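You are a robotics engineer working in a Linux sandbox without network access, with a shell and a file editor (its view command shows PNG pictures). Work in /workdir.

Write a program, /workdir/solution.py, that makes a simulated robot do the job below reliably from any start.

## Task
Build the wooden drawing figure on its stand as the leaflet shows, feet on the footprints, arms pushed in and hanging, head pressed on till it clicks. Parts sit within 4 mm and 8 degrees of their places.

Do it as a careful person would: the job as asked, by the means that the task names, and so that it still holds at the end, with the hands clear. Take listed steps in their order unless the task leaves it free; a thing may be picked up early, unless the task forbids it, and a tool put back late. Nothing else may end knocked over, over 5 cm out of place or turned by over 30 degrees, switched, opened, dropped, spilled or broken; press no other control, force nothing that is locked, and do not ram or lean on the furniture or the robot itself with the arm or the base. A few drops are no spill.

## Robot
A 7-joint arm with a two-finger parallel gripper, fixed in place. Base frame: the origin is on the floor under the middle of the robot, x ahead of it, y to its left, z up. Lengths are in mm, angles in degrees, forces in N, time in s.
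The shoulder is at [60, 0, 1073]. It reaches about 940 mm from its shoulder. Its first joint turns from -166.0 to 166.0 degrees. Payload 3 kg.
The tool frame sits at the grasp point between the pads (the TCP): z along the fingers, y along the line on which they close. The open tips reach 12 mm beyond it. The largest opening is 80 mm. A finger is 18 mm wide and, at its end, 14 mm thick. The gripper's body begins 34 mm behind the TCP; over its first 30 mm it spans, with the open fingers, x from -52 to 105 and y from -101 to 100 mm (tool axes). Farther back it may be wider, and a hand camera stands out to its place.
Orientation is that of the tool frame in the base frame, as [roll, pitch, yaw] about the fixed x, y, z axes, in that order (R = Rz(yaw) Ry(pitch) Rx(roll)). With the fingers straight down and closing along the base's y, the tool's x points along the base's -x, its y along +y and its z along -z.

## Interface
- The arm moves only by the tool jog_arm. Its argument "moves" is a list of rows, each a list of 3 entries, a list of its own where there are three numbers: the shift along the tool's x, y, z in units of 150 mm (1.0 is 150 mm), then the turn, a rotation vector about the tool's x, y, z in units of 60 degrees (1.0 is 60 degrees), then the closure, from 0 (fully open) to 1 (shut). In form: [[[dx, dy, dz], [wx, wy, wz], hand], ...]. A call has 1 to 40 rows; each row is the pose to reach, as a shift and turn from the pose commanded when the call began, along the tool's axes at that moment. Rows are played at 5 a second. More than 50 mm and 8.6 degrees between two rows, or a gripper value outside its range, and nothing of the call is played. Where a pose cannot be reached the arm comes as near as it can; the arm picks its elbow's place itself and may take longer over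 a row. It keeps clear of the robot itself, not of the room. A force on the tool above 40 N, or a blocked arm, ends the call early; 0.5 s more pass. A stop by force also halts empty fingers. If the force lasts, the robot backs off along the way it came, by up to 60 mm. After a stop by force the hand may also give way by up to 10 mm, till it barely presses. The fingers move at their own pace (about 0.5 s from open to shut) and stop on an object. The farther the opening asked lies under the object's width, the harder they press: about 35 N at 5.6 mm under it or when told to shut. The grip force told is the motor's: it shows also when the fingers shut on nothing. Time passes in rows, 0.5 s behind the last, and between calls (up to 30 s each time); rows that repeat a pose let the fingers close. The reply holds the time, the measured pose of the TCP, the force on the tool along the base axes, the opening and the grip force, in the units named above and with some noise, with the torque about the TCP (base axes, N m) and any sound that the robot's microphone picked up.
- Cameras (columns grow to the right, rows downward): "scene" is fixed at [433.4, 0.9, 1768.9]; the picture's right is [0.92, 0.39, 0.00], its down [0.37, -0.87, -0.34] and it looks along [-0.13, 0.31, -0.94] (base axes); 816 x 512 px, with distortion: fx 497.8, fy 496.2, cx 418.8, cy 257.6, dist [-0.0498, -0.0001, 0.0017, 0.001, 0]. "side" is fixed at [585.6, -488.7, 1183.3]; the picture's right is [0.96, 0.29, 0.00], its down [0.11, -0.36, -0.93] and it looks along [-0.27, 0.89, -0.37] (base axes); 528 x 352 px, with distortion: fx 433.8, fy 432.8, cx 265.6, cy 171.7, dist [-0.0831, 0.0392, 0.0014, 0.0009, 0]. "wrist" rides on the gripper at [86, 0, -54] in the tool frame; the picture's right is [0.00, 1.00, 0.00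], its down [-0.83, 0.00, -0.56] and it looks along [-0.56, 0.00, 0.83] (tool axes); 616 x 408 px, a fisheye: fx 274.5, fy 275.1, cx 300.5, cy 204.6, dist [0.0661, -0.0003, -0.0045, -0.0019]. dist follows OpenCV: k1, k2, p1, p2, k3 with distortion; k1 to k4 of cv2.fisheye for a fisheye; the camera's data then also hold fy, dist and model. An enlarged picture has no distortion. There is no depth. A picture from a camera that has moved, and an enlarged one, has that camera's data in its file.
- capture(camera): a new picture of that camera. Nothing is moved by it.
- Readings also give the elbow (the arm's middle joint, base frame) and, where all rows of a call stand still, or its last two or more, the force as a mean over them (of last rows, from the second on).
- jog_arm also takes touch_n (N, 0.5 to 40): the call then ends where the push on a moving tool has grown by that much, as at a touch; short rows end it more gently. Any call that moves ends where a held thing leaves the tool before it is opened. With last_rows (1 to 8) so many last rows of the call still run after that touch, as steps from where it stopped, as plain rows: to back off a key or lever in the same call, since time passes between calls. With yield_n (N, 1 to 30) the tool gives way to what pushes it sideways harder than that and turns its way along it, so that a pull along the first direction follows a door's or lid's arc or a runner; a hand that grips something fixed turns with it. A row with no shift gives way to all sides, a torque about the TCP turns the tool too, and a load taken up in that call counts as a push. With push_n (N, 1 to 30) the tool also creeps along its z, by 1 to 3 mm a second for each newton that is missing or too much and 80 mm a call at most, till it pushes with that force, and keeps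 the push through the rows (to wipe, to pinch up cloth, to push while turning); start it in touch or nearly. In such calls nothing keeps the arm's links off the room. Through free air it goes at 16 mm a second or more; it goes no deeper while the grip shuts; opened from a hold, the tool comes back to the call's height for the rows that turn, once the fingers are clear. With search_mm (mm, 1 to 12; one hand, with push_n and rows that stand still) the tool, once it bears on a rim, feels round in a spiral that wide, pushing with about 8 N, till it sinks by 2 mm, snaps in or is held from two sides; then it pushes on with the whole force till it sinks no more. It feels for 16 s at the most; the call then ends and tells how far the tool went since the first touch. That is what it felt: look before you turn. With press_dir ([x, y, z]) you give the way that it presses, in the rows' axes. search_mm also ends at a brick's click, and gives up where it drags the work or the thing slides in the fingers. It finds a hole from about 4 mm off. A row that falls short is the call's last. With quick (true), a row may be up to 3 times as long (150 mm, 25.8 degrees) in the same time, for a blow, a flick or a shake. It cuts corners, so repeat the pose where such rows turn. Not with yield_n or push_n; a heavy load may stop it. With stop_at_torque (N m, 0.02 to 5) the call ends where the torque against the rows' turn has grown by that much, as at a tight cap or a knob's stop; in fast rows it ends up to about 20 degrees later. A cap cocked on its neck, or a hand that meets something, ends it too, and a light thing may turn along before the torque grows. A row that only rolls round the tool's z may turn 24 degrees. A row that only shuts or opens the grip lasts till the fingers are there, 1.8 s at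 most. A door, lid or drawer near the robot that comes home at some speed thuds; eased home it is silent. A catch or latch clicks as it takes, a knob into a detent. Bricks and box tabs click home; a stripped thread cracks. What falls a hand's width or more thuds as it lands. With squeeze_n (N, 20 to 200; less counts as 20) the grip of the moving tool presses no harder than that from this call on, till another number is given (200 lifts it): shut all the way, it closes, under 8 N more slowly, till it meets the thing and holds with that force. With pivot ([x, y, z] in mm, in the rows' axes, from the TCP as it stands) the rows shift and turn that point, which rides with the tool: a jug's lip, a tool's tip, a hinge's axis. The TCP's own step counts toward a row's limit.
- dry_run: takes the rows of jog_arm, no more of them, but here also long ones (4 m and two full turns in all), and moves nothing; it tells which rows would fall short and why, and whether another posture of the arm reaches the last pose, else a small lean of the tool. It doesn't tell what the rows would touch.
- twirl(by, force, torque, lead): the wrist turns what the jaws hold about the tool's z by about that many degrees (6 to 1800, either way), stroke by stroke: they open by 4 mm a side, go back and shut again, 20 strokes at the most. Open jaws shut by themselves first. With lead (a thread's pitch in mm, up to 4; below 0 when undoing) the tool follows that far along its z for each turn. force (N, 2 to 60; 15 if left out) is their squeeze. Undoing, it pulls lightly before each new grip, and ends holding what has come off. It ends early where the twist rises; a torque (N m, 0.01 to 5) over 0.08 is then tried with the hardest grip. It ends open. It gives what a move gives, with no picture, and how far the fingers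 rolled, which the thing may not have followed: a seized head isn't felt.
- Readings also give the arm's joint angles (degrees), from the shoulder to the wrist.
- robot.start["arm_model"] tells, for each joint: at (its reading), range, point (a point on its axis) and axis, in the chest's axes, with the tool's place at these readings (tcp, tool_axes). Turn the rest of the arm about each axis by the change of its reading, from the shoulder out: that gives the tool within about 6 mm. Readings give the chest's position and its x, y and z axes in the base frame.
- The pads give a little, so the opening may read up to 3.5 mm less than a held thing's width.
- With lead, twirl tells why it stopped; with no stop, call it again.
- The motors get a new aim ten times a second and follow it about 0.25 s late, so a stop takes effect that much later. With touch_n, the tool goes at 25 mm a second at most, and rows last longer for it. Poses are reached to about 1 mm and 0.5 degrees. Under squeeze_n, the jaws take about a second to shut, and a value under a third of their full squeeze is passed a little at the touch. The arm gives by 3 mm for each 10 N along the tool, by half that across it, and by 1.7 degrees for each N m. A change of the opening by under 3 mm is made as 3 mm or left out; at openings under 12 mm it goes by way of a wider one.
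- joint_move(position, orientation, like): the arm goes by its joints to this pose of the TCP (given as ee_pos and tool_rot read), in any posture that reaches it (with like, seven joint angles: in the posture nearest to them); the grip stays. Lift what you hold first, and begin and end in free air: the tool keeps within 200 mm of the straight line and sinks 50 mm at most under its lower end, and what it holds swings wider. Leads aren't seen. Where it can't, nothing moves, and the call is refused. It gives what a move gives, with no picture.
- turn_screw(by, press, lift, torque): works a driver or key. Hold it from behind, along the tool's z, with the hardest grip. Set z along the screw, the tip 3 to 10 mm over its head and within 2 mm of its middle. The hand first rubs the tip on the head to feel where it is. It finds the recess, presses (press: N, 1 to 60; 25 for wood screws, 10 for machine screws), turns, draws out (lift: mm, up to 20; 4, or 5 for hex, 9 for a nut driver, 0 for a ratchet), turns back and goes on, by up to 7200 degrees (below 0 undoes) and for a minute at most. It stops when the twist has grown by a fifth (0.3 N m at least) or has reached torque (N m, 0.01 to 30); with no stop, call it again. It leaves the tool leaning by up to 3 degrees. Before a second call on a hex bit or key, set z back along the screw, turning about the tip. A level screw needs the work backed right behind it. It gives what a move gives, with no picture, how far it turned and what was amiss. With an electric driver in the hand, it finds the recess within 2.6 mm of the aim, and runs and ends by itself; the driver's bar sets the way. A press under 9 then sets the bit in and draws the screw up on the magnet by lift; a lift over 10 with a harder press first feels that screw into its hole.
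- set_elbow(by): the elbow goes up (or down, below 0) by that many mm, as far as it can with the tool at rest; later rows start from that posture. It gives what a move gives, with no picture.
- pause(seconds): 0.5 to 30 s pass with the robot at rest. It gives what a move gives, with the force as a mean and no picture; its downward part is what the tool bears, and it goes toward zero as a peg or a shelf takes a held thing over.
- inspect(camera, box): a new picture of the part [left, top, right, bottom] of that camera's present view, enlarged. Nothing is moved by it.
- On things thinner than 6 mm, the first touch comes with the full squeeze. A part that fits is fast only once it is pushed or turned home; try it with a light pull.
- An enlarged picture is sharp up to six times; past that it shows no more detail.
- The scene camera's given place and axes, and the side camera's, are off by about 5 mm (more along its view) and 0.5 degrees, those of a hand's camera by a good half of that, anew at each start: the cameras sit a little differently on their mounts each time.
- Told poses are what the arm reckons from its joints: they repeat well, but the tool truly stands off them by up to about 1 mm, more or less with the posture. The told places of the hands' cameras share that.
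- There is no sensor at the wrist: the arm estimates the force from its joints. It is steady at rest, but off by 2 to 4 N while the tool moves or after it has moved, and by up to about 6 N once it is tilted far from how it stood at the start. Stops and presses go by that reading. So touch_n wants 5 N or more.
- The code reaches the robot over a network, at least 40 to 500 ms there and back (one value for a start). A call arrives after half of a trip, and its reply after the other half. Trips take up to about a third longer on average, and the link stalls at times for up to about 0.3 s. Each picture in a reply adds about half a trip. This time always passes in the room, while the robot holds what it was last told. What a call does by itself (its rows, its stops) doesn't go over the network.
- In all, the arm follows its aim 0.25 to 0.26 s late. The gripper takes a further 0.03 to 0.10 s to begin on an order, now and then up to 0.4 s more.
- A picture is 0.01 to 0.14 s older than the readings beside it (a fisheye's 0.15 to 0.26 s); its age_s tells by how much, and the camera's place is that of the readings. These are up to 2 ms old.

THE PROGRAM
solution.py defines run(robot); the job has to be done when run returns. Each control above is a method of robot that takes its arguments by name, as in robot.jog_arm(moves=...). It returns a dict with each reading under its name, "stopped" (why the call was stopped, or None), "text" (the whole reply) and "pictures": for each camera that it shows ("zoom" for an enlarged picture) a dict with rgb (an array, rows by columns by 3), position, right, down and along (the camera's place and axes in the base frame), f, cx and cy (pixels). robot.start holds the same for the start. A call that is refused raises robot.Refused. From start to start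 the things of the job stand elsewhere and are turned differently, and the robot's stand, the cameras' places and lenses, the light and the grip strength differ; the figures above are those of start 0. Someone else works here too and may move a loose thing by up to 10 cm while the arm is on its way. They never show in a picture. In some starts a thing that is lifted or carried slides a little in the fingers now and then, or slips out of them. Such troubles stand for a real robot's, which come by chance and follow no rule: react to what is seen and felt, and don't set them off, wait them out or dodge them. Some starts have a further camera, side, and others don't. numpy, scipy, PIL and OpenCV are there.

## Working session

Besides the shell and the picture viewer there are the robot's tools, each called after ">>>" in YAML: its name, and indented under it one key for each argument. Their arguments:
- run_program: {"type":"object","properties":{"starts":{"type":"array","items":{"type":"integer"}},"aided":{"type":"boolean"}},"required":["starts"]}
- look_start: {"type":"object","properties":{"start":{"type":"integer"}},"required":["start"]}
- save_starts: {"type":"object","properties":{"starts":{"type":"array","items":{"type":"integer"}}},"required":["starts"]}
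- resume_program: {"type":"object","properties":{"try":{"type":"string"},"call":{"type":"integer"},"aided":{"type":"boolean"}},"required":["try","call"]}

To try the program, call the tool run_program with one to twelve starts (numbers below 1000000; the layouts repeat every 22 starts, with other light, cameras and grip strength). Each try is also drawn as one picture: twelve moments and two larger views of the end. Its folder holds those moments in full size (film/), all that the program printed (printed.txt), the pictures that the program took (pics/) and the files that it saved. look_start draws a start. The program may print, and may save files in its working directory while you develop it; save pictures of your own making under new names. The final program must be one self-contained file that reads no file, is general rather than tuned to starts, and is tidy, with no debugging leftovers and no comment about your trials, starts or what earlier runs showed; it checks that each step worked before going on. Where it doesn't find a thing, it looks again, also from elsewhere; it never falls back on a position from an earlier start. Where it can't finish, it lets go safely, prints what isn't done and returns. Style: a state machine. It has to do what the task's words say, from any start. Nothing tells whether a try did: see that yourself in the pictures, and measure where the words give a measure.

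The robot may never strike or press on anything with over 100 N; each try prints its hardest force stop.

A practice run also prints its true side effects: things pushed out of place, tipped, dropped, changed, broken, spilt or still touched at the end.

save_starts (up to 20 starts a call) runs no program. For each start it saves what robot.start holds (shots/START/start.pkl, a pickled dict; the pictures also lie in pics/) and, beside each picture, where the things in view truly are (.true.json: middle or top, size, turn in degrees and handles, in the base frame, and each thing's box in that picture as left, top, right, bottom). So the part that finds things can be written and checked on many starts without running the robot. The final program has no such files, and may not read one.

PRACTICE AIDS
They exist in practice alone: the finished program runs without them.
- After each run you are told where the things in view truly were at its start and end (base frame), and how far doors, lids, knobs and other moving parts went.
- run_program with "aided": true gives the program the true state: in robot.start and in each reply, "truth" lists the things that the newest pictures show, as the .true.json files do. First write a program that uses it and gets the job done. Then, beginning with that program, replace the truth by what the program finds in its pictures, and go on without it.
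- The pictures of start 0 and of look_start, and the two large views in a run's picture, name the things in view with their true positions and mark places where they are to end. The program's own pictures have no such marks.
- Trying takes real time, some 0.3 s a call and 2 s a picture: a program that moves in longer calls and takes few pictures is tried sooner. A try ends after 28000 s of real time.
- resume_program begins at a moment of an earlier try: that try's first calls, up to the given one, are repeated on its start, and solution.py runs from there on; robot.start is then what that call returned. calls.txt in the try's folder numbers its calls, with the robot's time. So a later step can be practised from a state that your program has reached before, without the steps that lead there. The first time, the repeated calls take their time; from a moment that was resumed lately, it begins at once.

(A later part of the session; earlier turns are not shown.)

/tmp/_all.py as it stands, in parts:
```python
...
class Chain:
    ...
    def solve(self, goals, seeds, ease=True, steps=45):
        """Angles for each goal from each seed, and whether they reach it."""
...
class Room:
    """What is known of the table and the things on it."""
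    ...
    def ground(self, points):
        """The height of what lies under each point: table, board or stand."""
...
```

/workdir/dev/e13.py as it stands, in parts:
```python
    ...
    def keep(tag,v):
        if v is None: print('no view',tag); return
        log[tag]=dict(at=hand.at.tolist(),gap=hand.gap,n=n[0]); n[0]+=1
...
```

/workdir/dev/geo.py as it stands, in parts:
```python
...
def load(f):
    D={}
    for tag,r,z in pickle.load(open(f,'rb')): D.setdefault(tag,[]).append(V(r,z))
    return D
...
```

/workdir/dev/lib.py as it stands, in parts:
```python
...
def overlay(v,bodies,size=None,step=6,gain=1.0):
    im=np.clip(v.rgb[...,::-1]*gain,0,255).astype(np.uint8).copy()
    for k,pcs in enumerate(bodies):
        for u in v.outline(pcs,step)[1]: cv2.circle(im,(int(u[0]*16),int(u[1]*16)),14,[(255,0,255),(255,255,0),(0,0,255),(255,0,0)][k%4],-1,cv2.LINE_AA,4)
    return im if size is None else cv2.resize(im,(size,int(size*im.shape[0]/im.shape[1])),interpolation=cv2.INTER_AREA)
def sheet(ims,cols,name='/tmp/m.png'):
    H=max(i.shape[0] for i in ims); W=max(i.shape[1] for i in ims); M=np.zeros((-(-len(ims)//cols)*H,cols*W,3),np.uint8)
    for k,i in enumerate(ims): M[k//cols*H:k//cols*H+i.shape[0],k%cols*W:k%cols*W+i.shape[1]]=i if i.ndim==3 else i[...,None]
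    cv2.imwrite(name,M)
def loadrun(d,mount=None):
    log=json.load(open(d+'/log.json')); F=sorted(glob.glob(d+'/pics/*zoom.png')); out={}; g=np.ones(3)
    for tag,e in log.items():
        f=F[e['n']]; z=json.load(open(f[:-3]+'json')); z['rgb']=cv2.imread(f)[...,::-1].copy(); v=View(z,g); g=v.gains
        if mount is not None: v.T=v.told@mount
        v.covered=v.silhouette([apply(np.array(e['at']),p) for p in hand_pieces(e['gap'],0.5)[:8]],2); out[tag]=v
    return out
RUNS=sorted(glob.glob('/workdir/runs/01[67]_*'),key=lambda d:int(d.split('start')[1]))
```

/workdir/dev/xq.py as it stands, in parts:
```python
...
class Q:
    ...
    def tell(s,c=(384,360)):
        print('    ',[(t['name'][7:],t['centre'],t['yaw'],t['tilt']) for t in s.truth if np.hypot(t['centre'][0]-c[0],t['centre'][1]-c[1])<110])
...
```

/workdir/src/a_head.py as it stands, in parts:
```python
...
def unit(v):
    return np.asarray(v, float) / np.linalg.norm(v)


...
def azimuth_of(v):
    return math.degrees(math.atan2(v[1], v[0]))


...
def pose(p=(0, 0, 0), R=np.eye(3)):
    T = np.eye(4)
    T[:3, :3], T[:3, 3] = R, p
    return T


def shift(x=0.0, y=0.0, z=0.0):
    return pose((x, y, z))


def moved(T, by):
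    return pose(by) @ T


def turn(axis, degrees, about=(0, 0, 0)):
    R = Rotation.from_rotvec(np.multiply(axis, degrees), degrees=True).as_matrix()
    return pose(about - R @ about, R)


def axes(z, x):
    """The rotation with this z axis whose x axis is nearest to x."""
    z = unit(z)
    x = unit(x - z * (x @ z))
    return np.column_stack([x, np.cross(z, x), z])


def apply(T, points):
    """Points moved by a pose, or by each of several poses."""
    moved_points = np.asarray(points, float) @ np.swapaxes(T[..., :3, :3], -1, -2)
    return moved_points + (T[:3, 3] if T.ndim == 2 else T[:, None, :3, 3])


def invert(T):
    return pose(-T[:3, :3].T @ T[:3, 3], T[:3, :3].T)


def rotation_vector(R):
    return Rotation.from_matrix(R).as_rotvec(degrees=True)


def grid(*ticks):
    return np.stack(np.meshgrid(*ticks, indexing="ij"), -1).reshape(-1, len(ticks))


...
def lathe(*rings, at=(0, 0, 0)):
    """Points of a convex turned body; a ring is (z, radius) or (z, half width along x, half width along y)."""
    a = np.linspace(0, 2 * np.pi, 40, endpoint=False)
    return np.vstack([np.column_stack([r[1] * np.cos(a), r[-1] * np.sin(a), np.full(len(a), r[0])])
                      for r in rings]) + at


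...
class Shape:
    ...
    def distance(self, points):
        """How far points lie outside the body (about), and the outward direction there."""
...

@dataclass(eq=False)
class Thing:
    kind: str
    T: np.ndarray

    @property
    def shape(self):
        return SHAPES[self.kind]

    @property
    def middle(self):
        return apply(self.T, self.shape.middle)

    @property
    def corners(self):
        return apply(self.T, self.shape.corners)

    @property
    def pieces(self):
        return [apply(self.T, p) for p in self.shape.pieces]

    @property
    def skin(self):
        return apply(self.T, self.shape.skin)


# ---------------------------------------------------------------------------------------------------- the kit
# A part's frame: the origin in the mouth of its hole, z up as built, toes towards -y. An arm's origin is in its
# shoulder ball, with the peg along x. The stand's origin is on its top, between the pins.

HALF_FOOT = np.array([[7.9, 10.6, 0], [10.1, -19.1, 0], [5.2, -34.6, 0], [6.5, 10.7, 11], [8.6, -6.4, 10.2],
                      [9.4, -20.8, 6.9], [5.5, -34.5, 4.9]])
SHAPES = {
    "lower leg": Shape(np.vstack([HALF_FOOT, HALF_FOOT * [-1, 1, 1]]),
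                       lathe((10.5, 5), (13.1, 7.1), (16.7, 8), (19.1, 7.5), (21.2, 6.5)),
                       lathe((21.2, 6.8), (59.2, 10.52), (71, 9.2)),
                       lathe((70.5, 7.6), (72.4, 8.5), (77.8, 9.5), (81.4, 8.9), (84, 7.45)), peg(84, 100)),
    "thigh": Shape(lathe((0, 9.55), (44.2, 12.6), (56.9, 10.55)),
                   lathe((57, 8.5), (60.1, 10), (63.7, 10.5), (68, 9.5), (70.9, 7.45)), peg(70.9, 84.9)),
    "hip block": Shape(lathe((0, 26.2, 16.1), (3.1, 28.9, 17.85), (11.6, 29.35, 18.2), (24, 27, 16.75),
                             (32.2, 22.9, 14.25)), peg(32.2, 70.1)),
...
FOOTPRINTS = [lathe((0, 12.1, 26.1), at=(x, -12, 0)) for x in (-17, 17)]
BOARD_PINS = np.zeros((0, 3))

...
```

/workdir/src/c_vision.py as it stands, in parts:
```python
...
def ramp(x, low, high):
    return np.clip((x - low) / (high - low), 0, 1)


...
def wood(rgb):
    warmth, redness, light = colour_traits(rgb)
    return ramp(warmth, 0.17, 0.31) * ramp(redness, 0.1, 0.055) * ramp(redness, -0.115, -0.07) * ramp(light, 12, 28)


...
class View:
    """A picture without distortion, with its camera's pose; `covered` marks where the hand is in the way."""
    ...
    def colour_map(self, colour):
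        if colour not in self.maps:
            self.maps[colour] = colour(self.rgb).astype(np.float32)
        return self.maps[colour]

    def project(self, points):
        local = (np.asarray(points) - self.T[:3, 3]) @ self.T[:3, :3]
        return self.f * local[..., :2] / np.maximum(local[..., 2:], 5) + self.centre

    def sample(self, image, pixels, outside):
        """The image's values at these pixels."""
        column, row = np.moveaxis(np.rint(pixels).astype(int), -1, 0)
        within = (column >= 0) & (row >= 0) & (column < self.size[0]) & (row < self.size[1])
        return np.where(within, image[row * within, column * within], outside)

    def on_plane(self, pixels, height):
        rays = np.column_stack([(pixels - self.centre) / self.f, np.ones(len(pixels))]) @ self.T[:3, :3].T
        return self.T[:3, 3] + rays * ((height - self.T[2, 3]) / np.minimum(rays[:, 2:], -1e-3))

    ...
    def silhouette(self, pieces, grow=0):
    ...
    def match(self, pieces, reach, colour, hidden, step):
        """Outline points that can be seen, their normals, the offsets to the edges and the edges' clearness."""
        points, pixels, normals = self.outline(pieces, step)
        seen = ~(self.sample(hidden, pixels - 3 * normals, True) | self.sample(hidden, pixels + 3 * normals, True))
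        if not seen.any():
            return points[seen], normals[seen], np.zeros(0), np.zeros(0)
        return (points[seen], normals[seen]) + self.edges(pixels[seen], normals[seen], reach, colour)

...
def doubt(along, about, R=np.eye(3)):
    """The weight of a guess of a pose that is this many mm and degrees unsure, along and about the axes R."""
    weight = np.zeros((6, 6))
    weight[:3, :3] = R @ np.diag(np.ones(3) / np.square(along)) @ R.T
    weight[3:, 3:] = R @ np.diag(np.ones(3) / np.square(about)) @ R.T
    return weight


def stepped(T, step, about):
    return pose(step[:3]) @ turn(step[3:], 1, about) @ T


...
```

View /tmp/m.png

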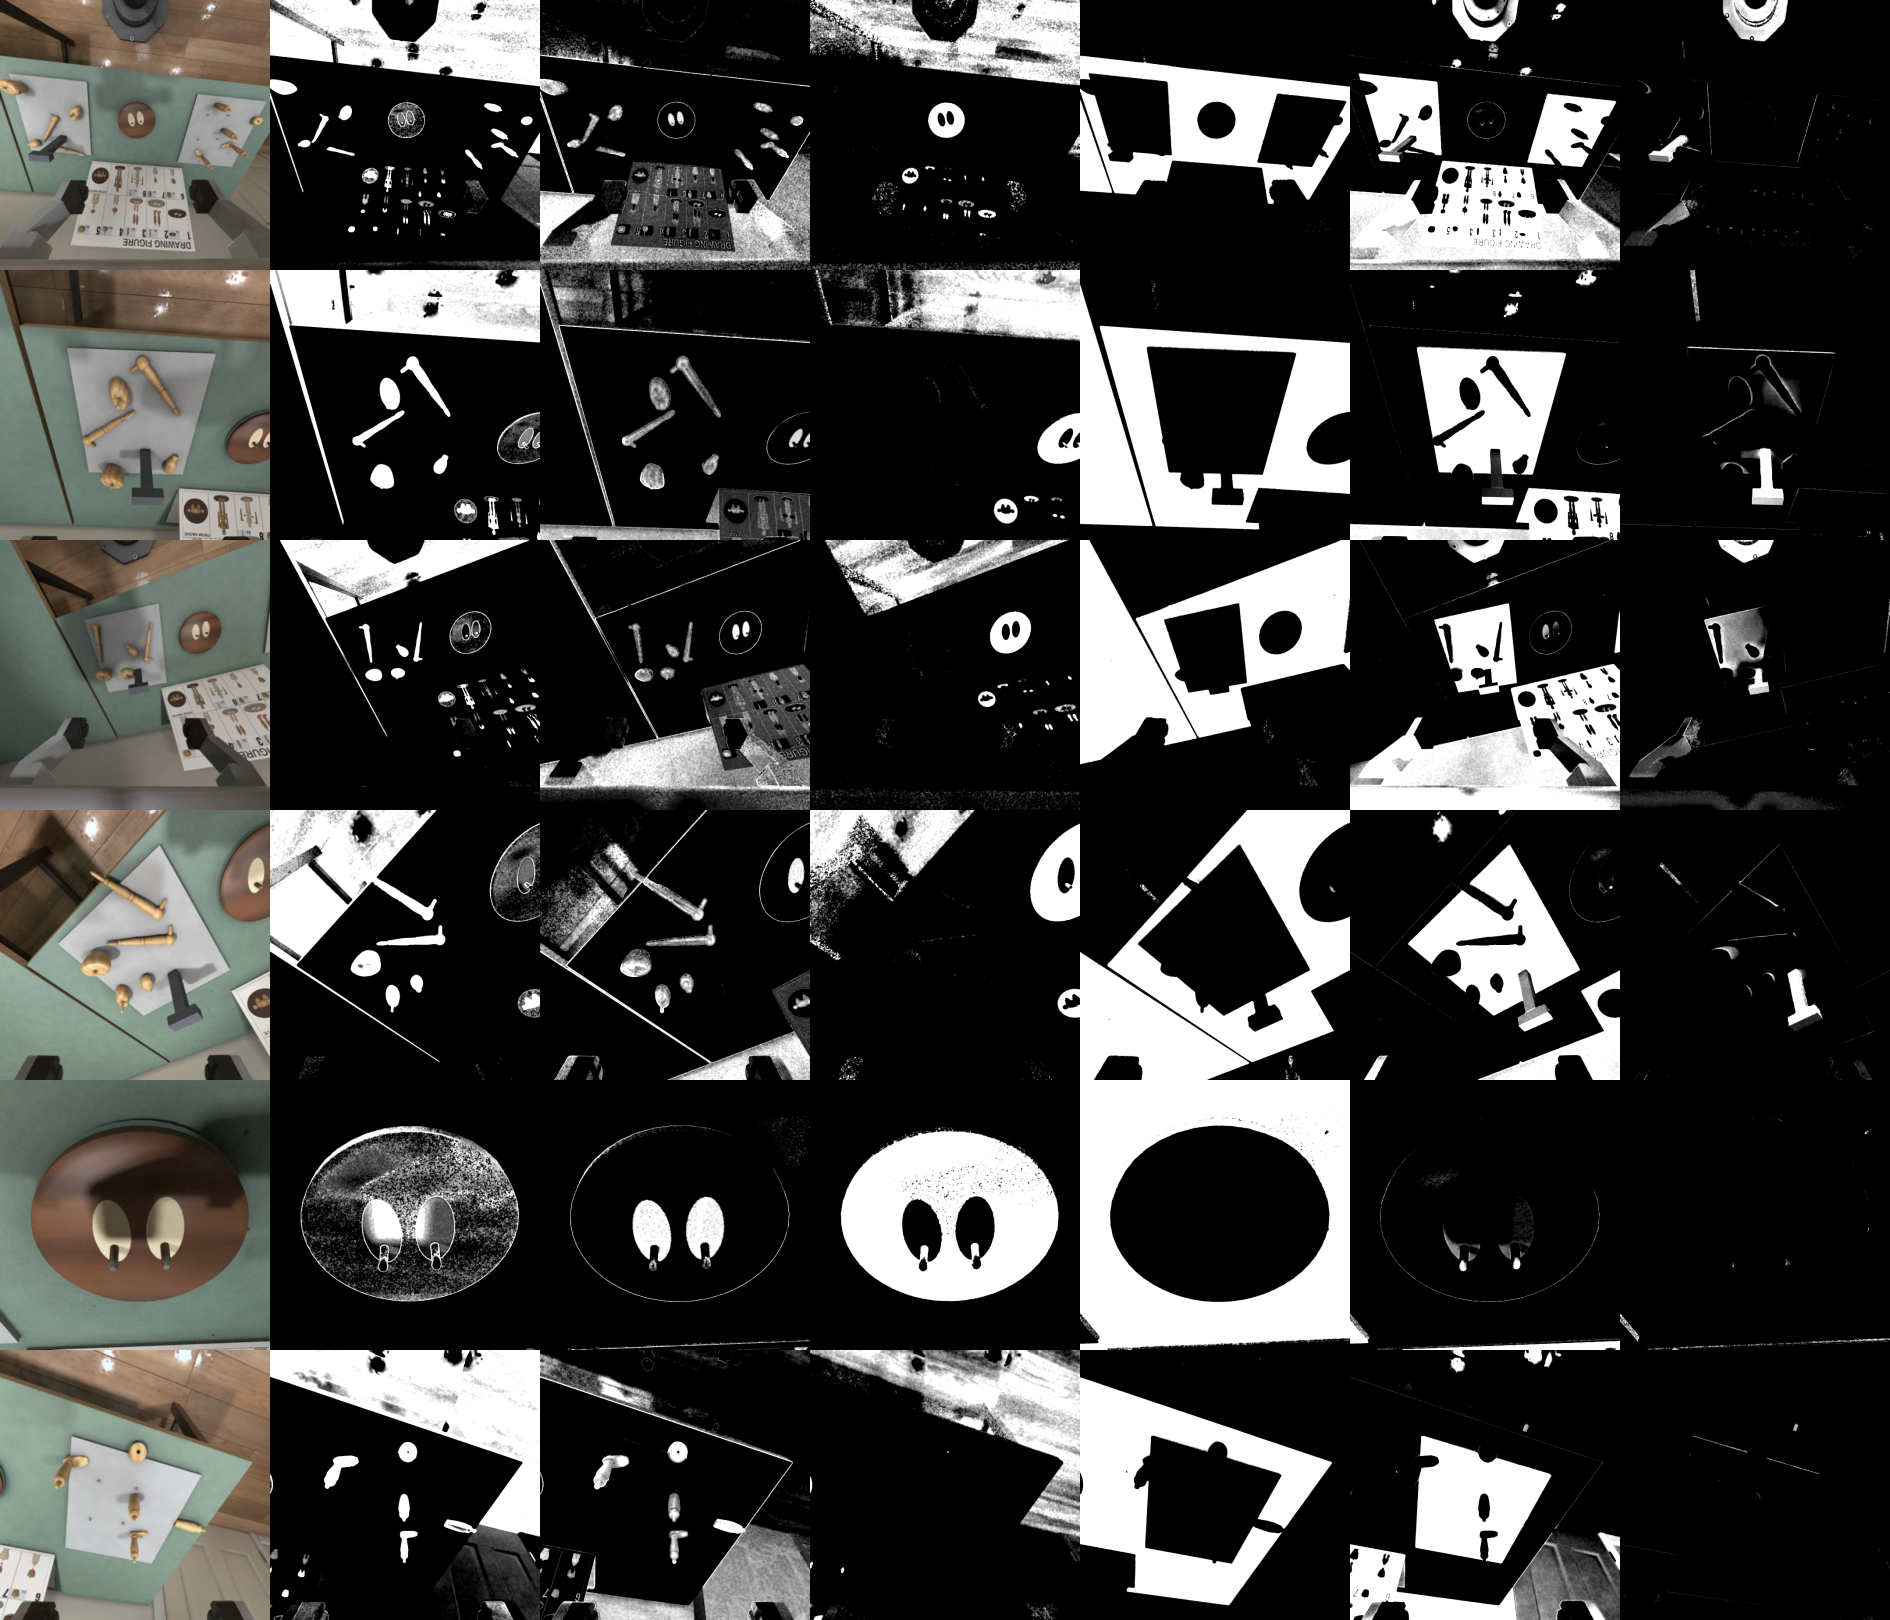

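```bash
cd /workdir; python3 - <<'EOF'
s=open('src/c_vision.py').read()
s=s.replace('''        if colour not in self.maps:
            self.maps[colour] = colour(self.rgb).astype(np.float32)
        return self.maps[colour]''','''        """How much each pixel has this colour; not a number where it tells nothing."""
        if colour not in self.maps:
            self.maps[colour] = np.where(self.covered, np.nan, colour(self.rgb)).astype(np.float32)
        return self.maps[colour]''')
i=s.index('def stepped(')
s=s[:i]+'''@dataclass
class Fit:
    T: np.ndarray
    support: float
    seen: int


def edge_equations(view, pieces, about, reach, colour, hidden, step):
    """One row for each outline point: how it moves with the body (6 numbers), its offset from the edge, the edge's
    clearness, and the offsets that count as usual and as right."""
    scale = view.scale(about)
    span = int(np.clip(reach * scale, 3, 70))
    points, normals, offsets, clear = view.match(pieces, span, colour, hidden, step)
    pull, ones = view.pull(points, normals), np.ones(len(points))
    return np.column_stack([pull, np.radians(np.cross(points - about, pull)), offsets, clear,
                            ones * max(0.7, span / 5), ones * max(1.5, 0.3 * scale)])


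def robust_move(rows, weight, away):
    """The move that best meets the rows and a guess, heeding stray rows little, and which rows it meets."""
    J, (offsets, clear, spread, tolerance) = rows[:, :-4], rows[:, -4:].T
    move = np.zeros(len(away))
    for widen in (3, 2, 1.4, 1, 1):
        trust = ramp(clear, 0.05, 0.45) / (1 + ((offsets - J @ move) / (spread * widen)) ** 2) ** 1.5
        trust = trust / (2 * spread) ** 2
        move = np.linalg.solve((J.T * trust) @ J + weight, (J.T * trust) @ offsets - weight @ away)
    return move, (np.abs(offsets - J @ move) < tolerance) & (clear > 0.08)


def fit_pose(views, pieces, guess, weight, reaches, colour=wood, hidden=None, step=5):
    """Moves a body from a guess till its outline lies on the edges in the views, sought within `reaches` (mm).

    The result's support is the share of the visible outline that found an edge.
    """
    hidden = hidden or [view.covered for view in views]
    corners = np.vstack(pieces)
    middle = (corners.min(0) + corners.max(0)) / 2
    T, agreed = guess, np.zeros(0)
    for reach in reaches:
        about, placed = apply(T, middle), [apply(T, p) for p in pieces]
        rows = np.vstack([edge_equations(view, placed, about, reach, colour, mask, step)
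                          for view, mask in zip(views, hidden)])
        away = np.r_[about - apply(guess, middle), rotation_vector(T[:3, :3] @ guess[:3, :3].T)]
        move, agreed = robust_move(rows, weight, away)
        T = moved(turn(move[3:], 1, about) @ T, move[:3])
    return Fit(T, float(agreed.mean()) if len(agreed) else 0.0, len(agreed))


def fit_mount(views, stand):
    """How the hand camera truly sits on its mount, from views of the footprints; with the fit of the stand."""
    weight = np.diag(1 / np.square([50, 50, 50, 0.01, 0.01, 50, 3, 3, 3, 0.4, 0.4, 0.4]))
    error = np.zeros(6)
    for reach in (8, 6, 4, 2, 1, 0.6, 0.6):
        mount, about, rows = moved(turn(error[3:], 1), error[:3]), stand[:3, 3], []
        for view in views:
            view.T = view.told @ mount
            body = edge_equations(view, [apply(stand, p) for p in FOOTPRINTS], about, reach, cream, view.covered, 6)
            swing = body[:, 3:6] + np.radians(np.cross(about - view.T[:3, 3], body[:, :3]))
            R = view.T[:3, :3]
            rows.append(np.column_stack([body[:, :6], -body[:, :3] @ R, -swing @ R, body[:, 6:]]))
        move, agreed = robust_move(np.vstack(rows), weight, np.r_[np.zeros(6), error])
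        stand, error = moved(turn(move[3:6], 1, about) @ stand, move[:3]), error + move[6:]
    return mount, Fit(stand, float(agreed.mean()) if len(agreed) else 0.0, len(agreed))
'''
open('src/c_vision.py','w').write(s)
s=open('src/a_head.py').read()
s=s.replace('''BOARD_PINS =''','''ROUND = ("thigh", "waist ball", "head")
# The ways a part can rest: what points up then, and the step in degrees at which its heading is tried.
RESTING = {
    "lower leg": [(Z, 15), ((1, 0.15, 0), 12), ((-1, 0.15, 0), 12), (-Y, 12)],
    "thigh": [(Z, 360), ((1, 0, -0.03), 12)],
    "hip block": [(Z, 15), (Y, 15)],
    "waist ball": [(Z, 360), ((0.5, 0, 0.87), 45), (X, 30)],
    "chest block": [(Z, 15), ((0, 1, 0.1), 15)],
    "head": [((0.97, 0, 0.22), 15), (Z, 360)],
    "arm": [((-0.25, 0.97, 0), 8), ((-0.25, -0.97, 0), 8), (X, 8)],
}
BOARD_PINS =''')
open('src/a_head.py','w').write(s)
EOF
cat > src/d_find.py <<'EOF'


# ---------------------------------------------------------------------------------------------------- finding things

class Field:
    """How much the cells of a block of the room show a colour in the views: 1 fully, -1 not at all, 0 unseen.

    In a strict field a cell must show the colour in all views that tell, and two must tell.
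    """

    def __init__(self, views, centre, radius, reach, cell, strict=False):
        self.views, self.cell, self.strict = views, cell, strict
        count = math.ceil((radius + reach) / cell) + 1
        self.side = 2 * count + 1
        self.cells = grid(*[np.arange(-count, count + 1) * cell] * 2) + centre[:2]
        self.inner = np.linalg.norm(self.cells - centre[:2], axis=1) <= radius
        self.layers = {}

    def layer(self, colour, height):
        level = round(height / self.cell * 2) if not self.strict else 2 * round(height / self.cell)
        if (colour, level) not in self.layers:
            points = np.column_stack([self.cells, np.full(len(self.cells), level * self.cell / 2)])
            values = np.array([v.sample(v.colour_map(colour), v.project(points), np.nan) for v in self.views])
            telling = np.sum(~np.isnan(values), 0)
            value = np.fmin.reduce(values, 0) if self.strict else np.nansum(values, 0) / np.maximum(telling, 1)
            self.layers[colour, level] = np.where(telling > self.strict, 2 * value - 1, 0).astype(np.float32)
        return self.layers[colour, level]

    def score(self, probes, T, places):
        """The weighted agreement with probes (points, colour, weight) of a body at T, shifted onto each place."""
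        total = np.zeros(len(places), np.float32)
        for points, colour, weight in probes:
            for x, y, z in apply(T, points):
                offset = round(x / self.cell) * self.side + round(y / self.cell)
                total += self.layer(colour, z)[places + offset] * (weight / len(points))
        return total

    def search(self, probes, attitudes, where, least, count=1, apart=20):
        """The best poses with a score of `least` or more, from the attitudes shifted onto the cells `where`."""
        places = np.flatnonzero(where & self.inner)
        scores = np.array([self.score(probes, T, places) for T in attitudes])
        found = []
        while len(found) < count and scores.size and scores.max() >= least:
            which, place = np.unravel_index(scores.argmax(), scores.shape)
            found.append(moved(attitudes[which], np.r_[self.cells[places[place]], 0]))
            alike = [np.trace(T[:3, :3].T @ attitudes[which][:3, :3]) > 1.5 or apart > 100 for T in attitudes]
            near = np.linalg.norm(self.cells[places] - self.cells[places[place]], axis=1) < apart
            scores[np.ix_(alike, near)] = -np.inf
        return found


def headings(height, step, span=360):
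    return [shift(z=height) @ turn(Z, yaw) for yaw in np.arange(0, span, step)]


def standing_doubt(along, about):
    return doubt((along, along, 0.5), (0.05, 0.05, about))


def some(points, count):
    return points[np.random.default_rng(0).permutation(len(points))[:count]]


def find_stand(views, table_height, centre, radius):
    """The stand, as a brown disc with two pale footprints on the green table; or None."""
    field = Field(views, centre, radius, 100, 5)
    prints = grid((-17, 17), (-30, -20, -10, 0, 8), (0,))
    probes = [(lathe((0, 48), (0, 63))[::3], brown, 0.4), (prints, brown, -0.3), (lathe((-22, 95))[::2], green, 0.3)]
    top = table_height + 22
    discs = field.score(probes[::2], shift(z=top), np.flatnonzero(field.inner))
    likely = np.zeros(len(field.cells), bool)
    likely[field.inner] = discs > max(0.3, discs.max() - 0.15)
    for T in field.search(probes, headings(top, 8), likely, 0.5):
        disc = fit_pose(views, SHAPES["stand"].pieces[:1], T, standing_doubt(6, 0.1), (10, 5, 3), brown)
        fits = [fit_pose(views, FOOTPRINTS, disc.T @ turn(Z, yaw), standing_doubt(1.5, 8), (4, 3, 2), cream)
                for yaw in (0, 180)]
        return Thing("stand", max(fits, key=lambda fit: fit.support).T)
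    return None


def find_leaflet(views, table_height, centre):
    """The leaflet, as a pale leaning sheet with green table before it and at both sides; or None."""
    field = Field(views, centre, 450, 330, 10)
    top = SHAPES["leaflet"].pieces[0][-1] * [0, 1, 1]
    face = np.vstack([grid((-195, -100, 0, 100, 195), (0,), (0,)) + top * share for share in (0.05, 0.25, 0.5)])
    probes = [(face, green, -0.2), (face, grey, 0.2), (grid(np.linspace(-190, 190, 9), (-18,), (0,)), green, 0.3),
              (grid((-235, 235), (-10, 15, 40), (0,)), green, 0.3)]
    for T in field.search(probes, headings(table_height, 4), np.abs(field.layer(green, table_height)) < 1.1, 0.55):
        fit = fit_pose(views, SHAPES["leaflet"].pieces, T, standing_doubt(15, 4), (20, 10, 5, 3), grey, step=10)
        return Thing("leaflet", fit.T)
    return None


def find_boards(views, table_height, centre, radius, leaflet):
    """The grey boards that the parts are laid out on."""
    field = Field(views, centre, radius, 230, 10)
    rim = np.array([p for p in grid(np.linspace(-1, 1, 5), np.linspace(-1, 1, 5), (0,)) if np.abs(p).max() == 1])
    probes = [(np.vstack([rim * [115, 135, 0], rim * [60, 70, 0]]), grey, 0.55), (rim * [146, 166, 0], grey, -0.25),
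              (rim * [146, 166, 0], green, 0.2)]
    before_leaflet = (field.cells - leaflet.T[:2, 3]) @ leaflet.T[:2, 1] < 0
    poses = field.search(probes, headings(table_height + 9, 4, 180), before_leaflet, 0.55, 2, 250)
    return [Thing("board", fit_pose(views, SHAPES["board"].pieces, T, standing_doubt(15, 5), (20, 10, 4, 2), grey,
                                    step=10).T) for T in poses]


def find_hanger(views, board):
    """The dark T that stands on one of the boards; or None."""
    shape = SHAPES["hanger"]
    field = Field(views, board.T[:3, 3], 190, 50, 5, strict=True)
    core = np.vstack([grid((0,), (0,), np.arange(40, 150, 10)), grid(np.arange(-24, 25, 8), (-5, 5), (140,))])
    probes = [(core, dark, 0.6), (some(shape.around[shape.around[:, 2] > 90], 40), dark, -0.4)]
    height = board.T[2, 3]
    for T in field.search(probes, headings(height, 15, 180), field.layer(dark, height + 140) > -0.5, 0.35):
        return Thing("hanger", fit_pose(views, shape.pieces, T, standing_doubt(6, 10), (8, 4, 2, 1), dark).T)
    return None


class TableTop:
    """Where the table is."""

    def __init__(self, views, table_height, centre, things):
        field = Field(views, centre, 900, 0, 8)
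        self.corner, self.cell = field.cells[0], field.cell
        top = field.layer(green, table_height) > 0
        for thing in things:
            local = apply(invert(thing.T), np.column_stack([field.cells, np.zeros(len(top))]))
            top |= np.all(np.abs(local[:, :2]) < thing.shape.high[:2], 1)
        top = ndimage.binary_opening(top.reshape(field.side, -1), iterations=1)
        top = cv2.morphologyEx(top.astype(np.uint8), cv2.MORPH_CLOSE, np.ones((15, 15), np.uint8)) > 0
        self.inland = (ndimage.distance_transform_edt(top) - ndimage.distance_transform_edt(~top)) * self.cell

    def depth(self, points):
        """How far within the table's edge points lie."""
        index = np.rint((points[:, :2] - self.corner) / self.cell).astype(int)
        return self.inland[tuple(np.clip(index, 0, len(self.inland) - 1).T)]


def parts_map(view, room):
    """Where a view shows the parts' wood; not a number where they would be hidden or like what is behind them."""
    likeness = wood(view.rgb)
    pixels = grid(*[np.arange(0, n, 4) + 1.5 for n in view.size[::-1]])[:, ::-1]
    beside = room.table.depth(view.on_plane(pixels, room.table_height)) < 10
    beside = cv2.resize(beside.reshape(-(-view.size[::-1] // 4)).astype(np.uint8), view.size, None, 0, 0, 0) > 0
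    woody = beside | view.silhouette(room.leaflet.pieces + room.stand.pieces, 3)
    woody |= view.silhouette([piece for part in room.built.values() for piece in part.pieces], 3)
    hiding = view.silhouette(room.hanger.pieces, 2) if room.hanger else False
    return np.where(view.covered | (woody & (likeness > 0.1)) | (hiding & (likeness < 0.5)), np.nan, likeness)


def resting_attitudes(kind, up, step, height):
    """The part at rest in this way on a top of this height, at all headings, with its middle over the origin."""
    shape = SHAPES[kind]
    T = pose(R=axes(up, X if abs(unit(up)[0]) < 0.4 else Z).T)
    middle = apply(T, shape.middle)
    T = moved(T, [-middle[0], -middle[1], -apply(T, shape.corners)[:, 2].min()])
    return [heading_pose @ T for heading_pose in headings(height, step)]


def hiding_masks(views, thing, others):
    """For each view, where the hand or things nearer to the camera hide this thing."""
    masks = []
    for view in views:
        camera = view.T[:3, 3]
        nearer = [o for o in others if np.linalg.norm(o.middle - camera) < np.linalg.norm(thing.middle - camera)]
        masks.append(view.covered | view.silhouette([piece for o in nearer for piece in o.pieces], 2))
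    return masks


def wood_share(views, thing):
    """How much of a part's silhouettes shows wood."""
    values = np.concatenate([view.colour_map(wood)[view.silhouette(thing.pieces)] for view in views])
    values = values[~np.isnan(values)]
    return values.mean() if len(values) else 0.0


def overlap(a, b):
    return np.mean(b.shape.distance(apply(invert(b.T) @ a.T, some(a.shape.inside, 150)))[0] < 0)


def find_parts(views, room, centre, radius, wanted):
    """The loose parts round a place, at most so many of each kind as `wanted` lists, and the wood left unexplained.

    The room is carved down to the cells that are wood in all views. Each way of resting that fits there is moved
    onto the pictures' edges, and those that meet them best are kept.
    """
    for view in views:
        view.maps[wood] = parts_map(view, room)
    field = Field(views, centre, radius, 95, 3, strict=True)
    heights = room.table_height + np.arange(6, 130, 3)
    solid = np.array([field.layer(wood, z) > 0.2 for z in heights]) & (room.table.depth(field.cells) > -25)
    where = ndimage.binary_dilation(solid[:14].any(0).reshape(field.side, -1), iterations=2).ravel()
    hanger = [room.hanger] if room.hanger else []
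    tops = {room.table_height, room.table_height + 9}
    if np.linalg.norm(room.stand.T[:2, 3] - centre[:2]) < radius:
        tops.add(room.stand.T[2, 3])
    candidates = []
    for kind in set(wanted):
        shape = SHAPES[kind]
        probes = [(some(shape.inside, 50), wood, 0.65), (some(shape.around, 40), wood, -0.35)]
        for up, step in RESTING[kind]:
            attitudes = [T for top in tops for T in resting_attitudes(kind, up, step, top)]
            for T in field.search(probes, attitudes, where, 0.3, 5):
                part = Thing(kind, T)
                hidden = hiding_masks(views, part, hanger)
                fit = fit_pose(views, shape.pieces, T, doubt(5, 12), (7, 4, 2, 1), hidden=hidden, step=4)
                part.T = fit.T
                if fit.support > 0.4 and abs(np.min(part.corners[:, 2] - room.ground(part.corners))) < 6:
                    candidates.append((fit.support + wood_share(views, part), part))
    parts = []
    for quality, part in sorted(candidates, key=lambda c: -c[0]):
        room_left = sum(other.kind == part.kind for other in parts) < wanted.count(part.kind)
        if quality > 1.35 and room_left and all(max(overlap(part, o), overlap(o, part)) < 0.15 for o in parts):
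            part.quality = quality
            parts.append(part)
    for part in parts:
        hidden = hiding_masks(views, part, parts + hanger)
        part.T = fit_pose(views, part.shape.pieces, part.T, doubt(3, 6), (2, 1), hidden=hidden, step=3).T
    level, cell = np.nonzero(ndimage.binary_erosion(solid.reshape(len(solid), field.side, -1)).reshape(solid.shape))
    left = np.column_stack([field.cells[cell], heights[level]])
    for part in parts + list(room.built.values()):
        left = left[cKDTree(part.skin).query(left)[0] > 22]
    return parts, left
EOF
cd dev; cat > t4.py <<'EOF'
from lib import *
import re
def truth_of(n):
    th={}
    for f in glob.glob(f'../shots/{n}/pics/*.true.json'):
        d=json.load(open(f))
        for t in (d if isinstance(d,list) else d['things']): th[t['name'],tuple(t['centre'])]=t
    return list(th.values())
if __name__=='__main__':
  ims=[]; keep={}
  for d in RUNS:
    n=int(d.split('start')[1]); V=loadrun(d); t=time.time(); st=pickle.load(open(f'../shots/{n}/start.pkl','rb'))
    room=Room(); s0=find_stand([View(st['pictures']['scene'],np.ones(3))],741,np.zeros(3),1000); t0=time.time()-t
    over=[V[k] for k in V if k.startswith('over')]
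    s=find_stand(over,741,s0.T[:3,3],150); room.leaflet=find_leaflet(over,741,s.T[:3,3]); t1=time.time()-t
    mount,fit=fit_mount([V[k] for k in V if k.startswith('cal')],s.T)
    for v in V.values(): v.T=v.told@mount; v.maps={}
    room.stand=Thing('stand',fit.T); room.table_height=fit.T[2,3]-22
    room.leaflet=find_leaflet(over,room.table_height,s.T[:3,3])
    room.boards=find_boards(over,room.table_height,s.T[:3,3],550,room.leaflet); room.table=TableTop(over,room.table_height,s.T[:3,3],room.boards+[room.stand]); t2=time.time()-t
    print(n,'scene',s0.T[:3,3],round(azimuth_of(s0.T[:3,0])),'over',s.T[:3,3],round(azimuth_of(s.T[:3,0]),1),'cal',fit.T[:3,3],round(azimuth_of(fit.T[:3,0]),1),round(fit.support,2),'mount',mount[:3,3],rotation_vector(mount[:3,:3]),'t',np.round([t0,t1,t2],1))
    print('   leaflet',apply(room.leaflet.T,[0,96,0]),round(azimuth_of(room.leaflet.T[:3,0]),1),'boards',[(b.T[:3,3].round(1),round(azimuth_of(b.T[:3,0]),1)) for b in room.boards])
    keep[n]=(room,mount)
    for v in over[1:2]: ims.append(overlay(v,[room.leaflet.pieces,room.stand.pieces]+[b.pieces for b in room.boards],460))
  sheet(ims,4)
  pickle.dump({n:dict(mount=m,h=r.table_height,stand=r.stand.T,leaflet=r.leaflet.T,boards=[b.T for b in r.boards]) for n,(r,m) in keep.items()},open('/tmp/rooms.pkl','wb'))
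EOF
python3 t4.py
```

```text
1 scene [382.42 498.1  763.01] -30 over [392.24 491.56 763.55] -27.9 cal [393.46 490.45 762.19] -27.4 0.96 mount [-2.52 -1.99  4.85] [-0.12  0.1   0.08] t [0.1 0.2 0.4]
   leaflet [592.54 732.66 740.24] -44.6 boards [(array([173.7, 750.2, 749. ]), 135.3), (array([637.3, 290.4, 748.9]), 135.4)]
4 scene [638.21 -36.16 763.01] -90 over [647.65 -38.15 763.19] -87.7 cal [644.32 -39.75 764.46] -87.6 0.77 mount [-2.13 -2.45  4.46] [ 0.11 -0.08  0.15] t [0.1 0.2 0.4]
   leaflet [940.13  10.39 742.53] -92.8 boards [(array([652.4, 304.2, 751. ]), 89.6), (array([ 623.3, -328.4,  751.3]), 91.1)]
7 scene [273.15 399.16 762.99] -40 over [282.4  392.04 762.61] -37.9 cal [278.22 390.35 763.46] -39.3 0.96 mount [ 0.69 -1.55 -1.09] [0.21 0.31 0.36] t [0.1 0.2 0.4]
   leaflet [519.35 600.77 741.52] -42.3 boards [(array([ 68.5, 643.7, 750.2]), 134.8), (array([514.7, 213.2, 750.5]), 135.4)]
8 scene [711.05  81.12 763.03] -95 over [709.28  92.45 762.47] -92.3 cal [705.58  92.12 763.41] -93.0 0.97 mount [ 0.75 -1.54 -3.33] [ 0.08 -0.16  0.22] t [0.1 0.2 0.4]
   leaflet [994.5  114.49 741.43] -91.9 boards [(array([705.3, 456.2, 750.1]), 89.5), (array([ 702.3, -172.1,  750.2]), 83.0)]
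9 scene [408.92 466.41 763.05] -48 over [407.18 468.22 763.2 ] -44.1 cal [405.62 469.62 762.34] -45.0 0.92 mount [ 0.54 -1.97  1.58] [-0.13  0.09  0.14] t [0.1 0.2 0.4]
   leaflet [594.99 657.59 740.4 ] -44.9 boards [(array([176.7, 677.1, 749. ]), 135.1), (array([595.4, 254.6, 749.2]), 140.3)]
10 scene [310.77 433.22 763.04] -64 over [307.53 432.42 762.64] -63.1 cal [307.04 438.09 763.92] -61.9 0.85 mount [-4.42  6.17 -6.38] [ 0.2   1.48 -0.22] t [0.1 0.2 0.4]
   leaflet [470.89 713.17 741.97] -43.0 boards [(array([ 57.2, 715.7, 750.9]), 135.6), (array([474.2, 266.6, 750.8]), 134.3)]
12 scene [454.94 395.97 763.02] -47 over [461.07 384.8  763.42] -47.3 cal [462.24 385.6  763.71] -46.7 0.87 mount [-2.56  3.47  4.96] [0.63 0.26 0.05] t [0.1 0.2 0.4]
   leaflet [626.39 618.81 741.79] -45.0 boards [(array([209. , 639.8, 750.3]), 134.6), (array([663.6, 188.2, 750.4]), 134.2)]Traceback (most recent call last):
  File "/workdir/dev/t4.py", line 15, in <module>
    s=find_stand(over,741,s0.T[:3,3],150); room.leaflet=find_leaflet(over,741,s.T[:3,3]); t1=time.time()-t
                          ^^^^
AttributeError: 'NoneType' object has no attribute 'T'
```

View /tmp/m.png

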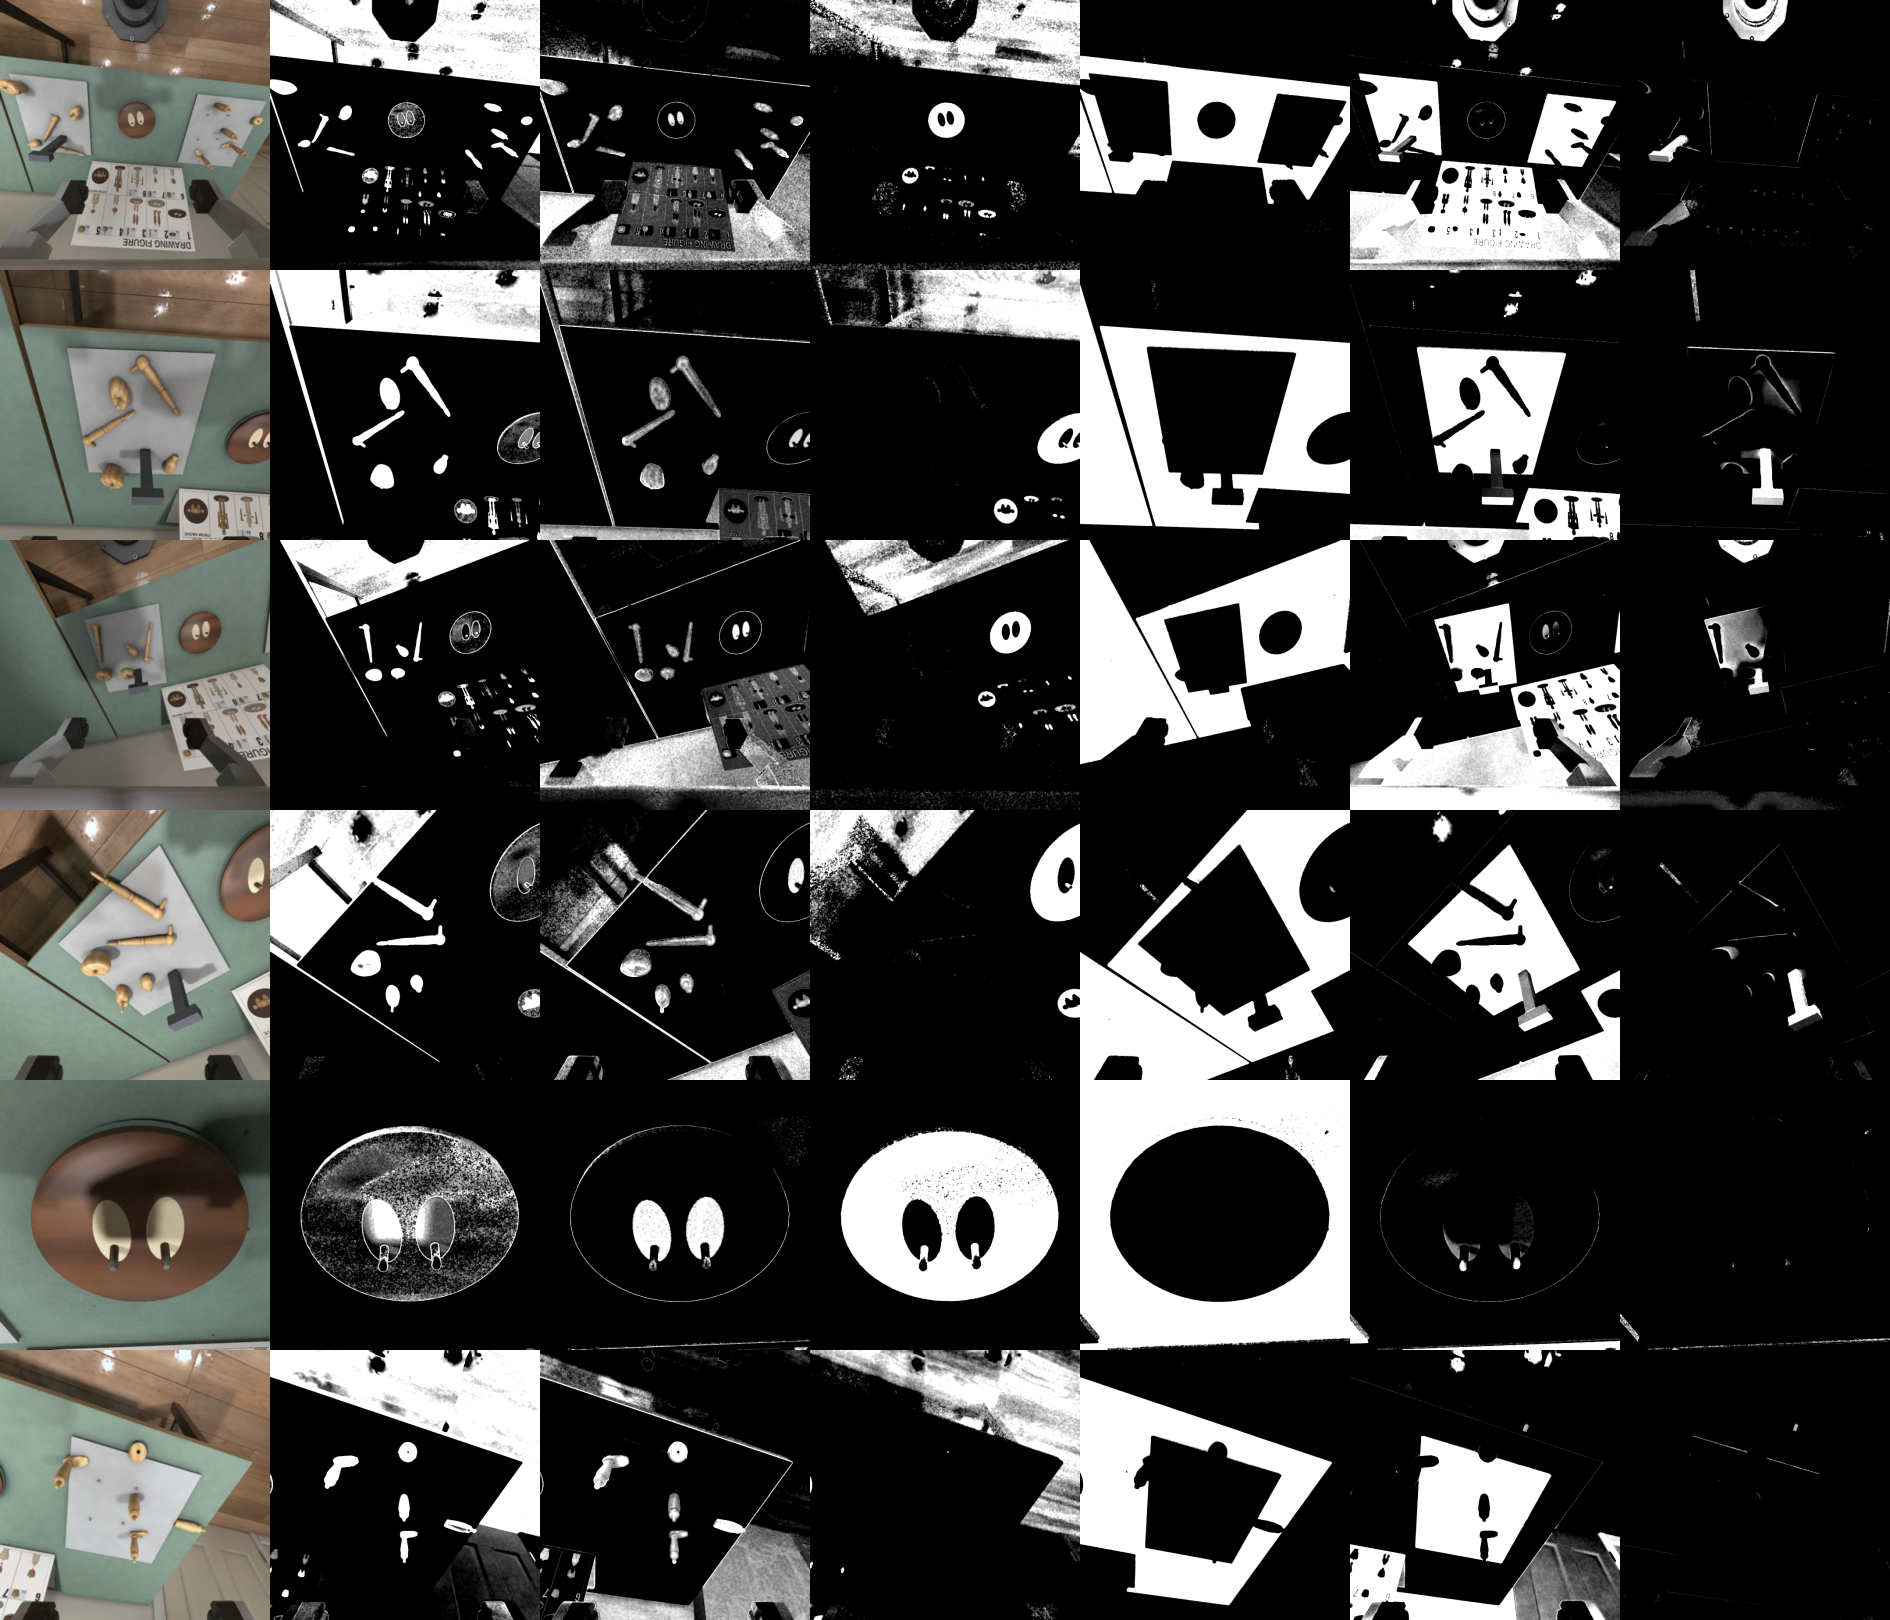

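```bash
cd /workdir; sed -i 's/0.01, 0.01, 50, 3, 3, 3, 0.4, 0.4, 0.4/0.01, 0.01, 50, 5, 5, 5, 0.8, 0.8, 0.8/; s/for reach in (8, 6, 4, 2, 1, 0.6, 0.6)/for reach in (12, 10, 8, 6, 4, 2, 1, 0.6, 0.6)/' src/c_vision.py; cd dev; cat > t5.py <<'EOF'
from t4 import *
ims=[]
for n in range(16):
    st=pickle.load(open(f'../shots/{n}/start.pkl','rb')); v=View(st['pictures']['scene'],np.ones(3)); s0=find_stand([v],741,np.zeros(3),1000)
    tr=[t for t in truth_of(n) if 'stand' in t['name']][0]
    print(n,None if s0 is None else (s0.T[:2,3]-tr['centre'][:2],round(azimuth_of(s0.T[:3,0])-tr['yaw'])),end=' | ')
    if s0 is None:
        u=v.project(np.array(tr['centre'])).astype(int); ims+=[cv2.resize(np.clip(x,0,255).astype(np.uint8)[max(0,u[1]-60):u[1]+60,max(0,u[0]-60):u[0]+60],(300,300)) for x in (v.rgb[...,::-1],v.colour_map(brown)*255,v.colour_map(green)*255)]
for n in (4,10):
    V=loadrun([d for d in RUNS if d.endswith('start%d'%n)][0]); over=[V[k] for k in V if k.startswith('over')]; tr=[t for t in truth_of(n) if 'stand' in t['name']][0]
    s=find_stand(over,741,np.array(tr['centre']),150); cal=[V[k] for k in V if k.startswith('cal')]; mount,fit=fit_mount(cal,s.T); print('\n',n,fit.support,mount[:3,3],rotation_vector(mount[:3,:3]))
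    for v in cal:
        f=fit_pose([v],FOOTPRINTS,fit.T,doubt((2,2,.01),(.01,.01,2)),(2,1,.5),cream); print('   ',f.T[:3,3]-fit.T[:3,3],round(f.support,2),end='')
    v=cal[2]; ims.append(cv2.resize(overlay(v,[[apply(fit.T,p) for p in FOOTPRINTS]])[150:450,160:460],(300,300)))
sheet(ims,5)
EOF
python3 t5.py
```

```text
0 (array([-6.94, -5.33]), -1) | 1 (array([-12.58,   9.1 ]), -2) | 2 (array([7.31, 5.02]), 1) | 3 (array([0.11, 3.04]), -3) | 4 (array([-7.79,  2.84]), -3) | 5 None | 6 (array([-3.5 ,  4.48]), 0) | 7 (array([-4.85,  8.16]), -1) | 8 (array([ 6.05, -9.88]), -3) | 9 (array([ 3.92, -2.59]), -3) | 10 (array([ 4.77, -4.78]), -1) | 11 (array([10.5,  0.5]), -3) | 12 (array([-8.06, 10.97]), 0) | 13 (array([-12.86,   0.42]), 0) | 14 (array([-0.53, 11.1 ]), 0) | 15 None | 
 4 0.7921615201900237 [-2.25 -2.75  4.82] [ 0.09 -0.14  0.8 ]
    [ 0.    0.01 -0.  ] 0.96    [ 1.14 -0.1  -0.  ] 1.0    [-0.24  0.54 -0.  ] 0.94    [-0.22  0.04 -0.  ] 1.0    [-0.03 -0.1  -0.  ] 0.96    [ 0.3   0.05 -0.  ] 0.98
 10 0.8460575719649562 [-4.59  6.76 -6.7 ] [ 0.31  1.62 -0.9 ]
    [-1.19 -0.86 -0.  ] 0.96    [0.03 0.14 0.  ] 1.0    [-0.09  0.01  0.  ] 0.94    [ 0.09 -0.04 -0.  ] 1.0    [ 0.88  0.47 -0.  ] 0.96    [-0.25 -0.1  -0.  ] 1.0
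```

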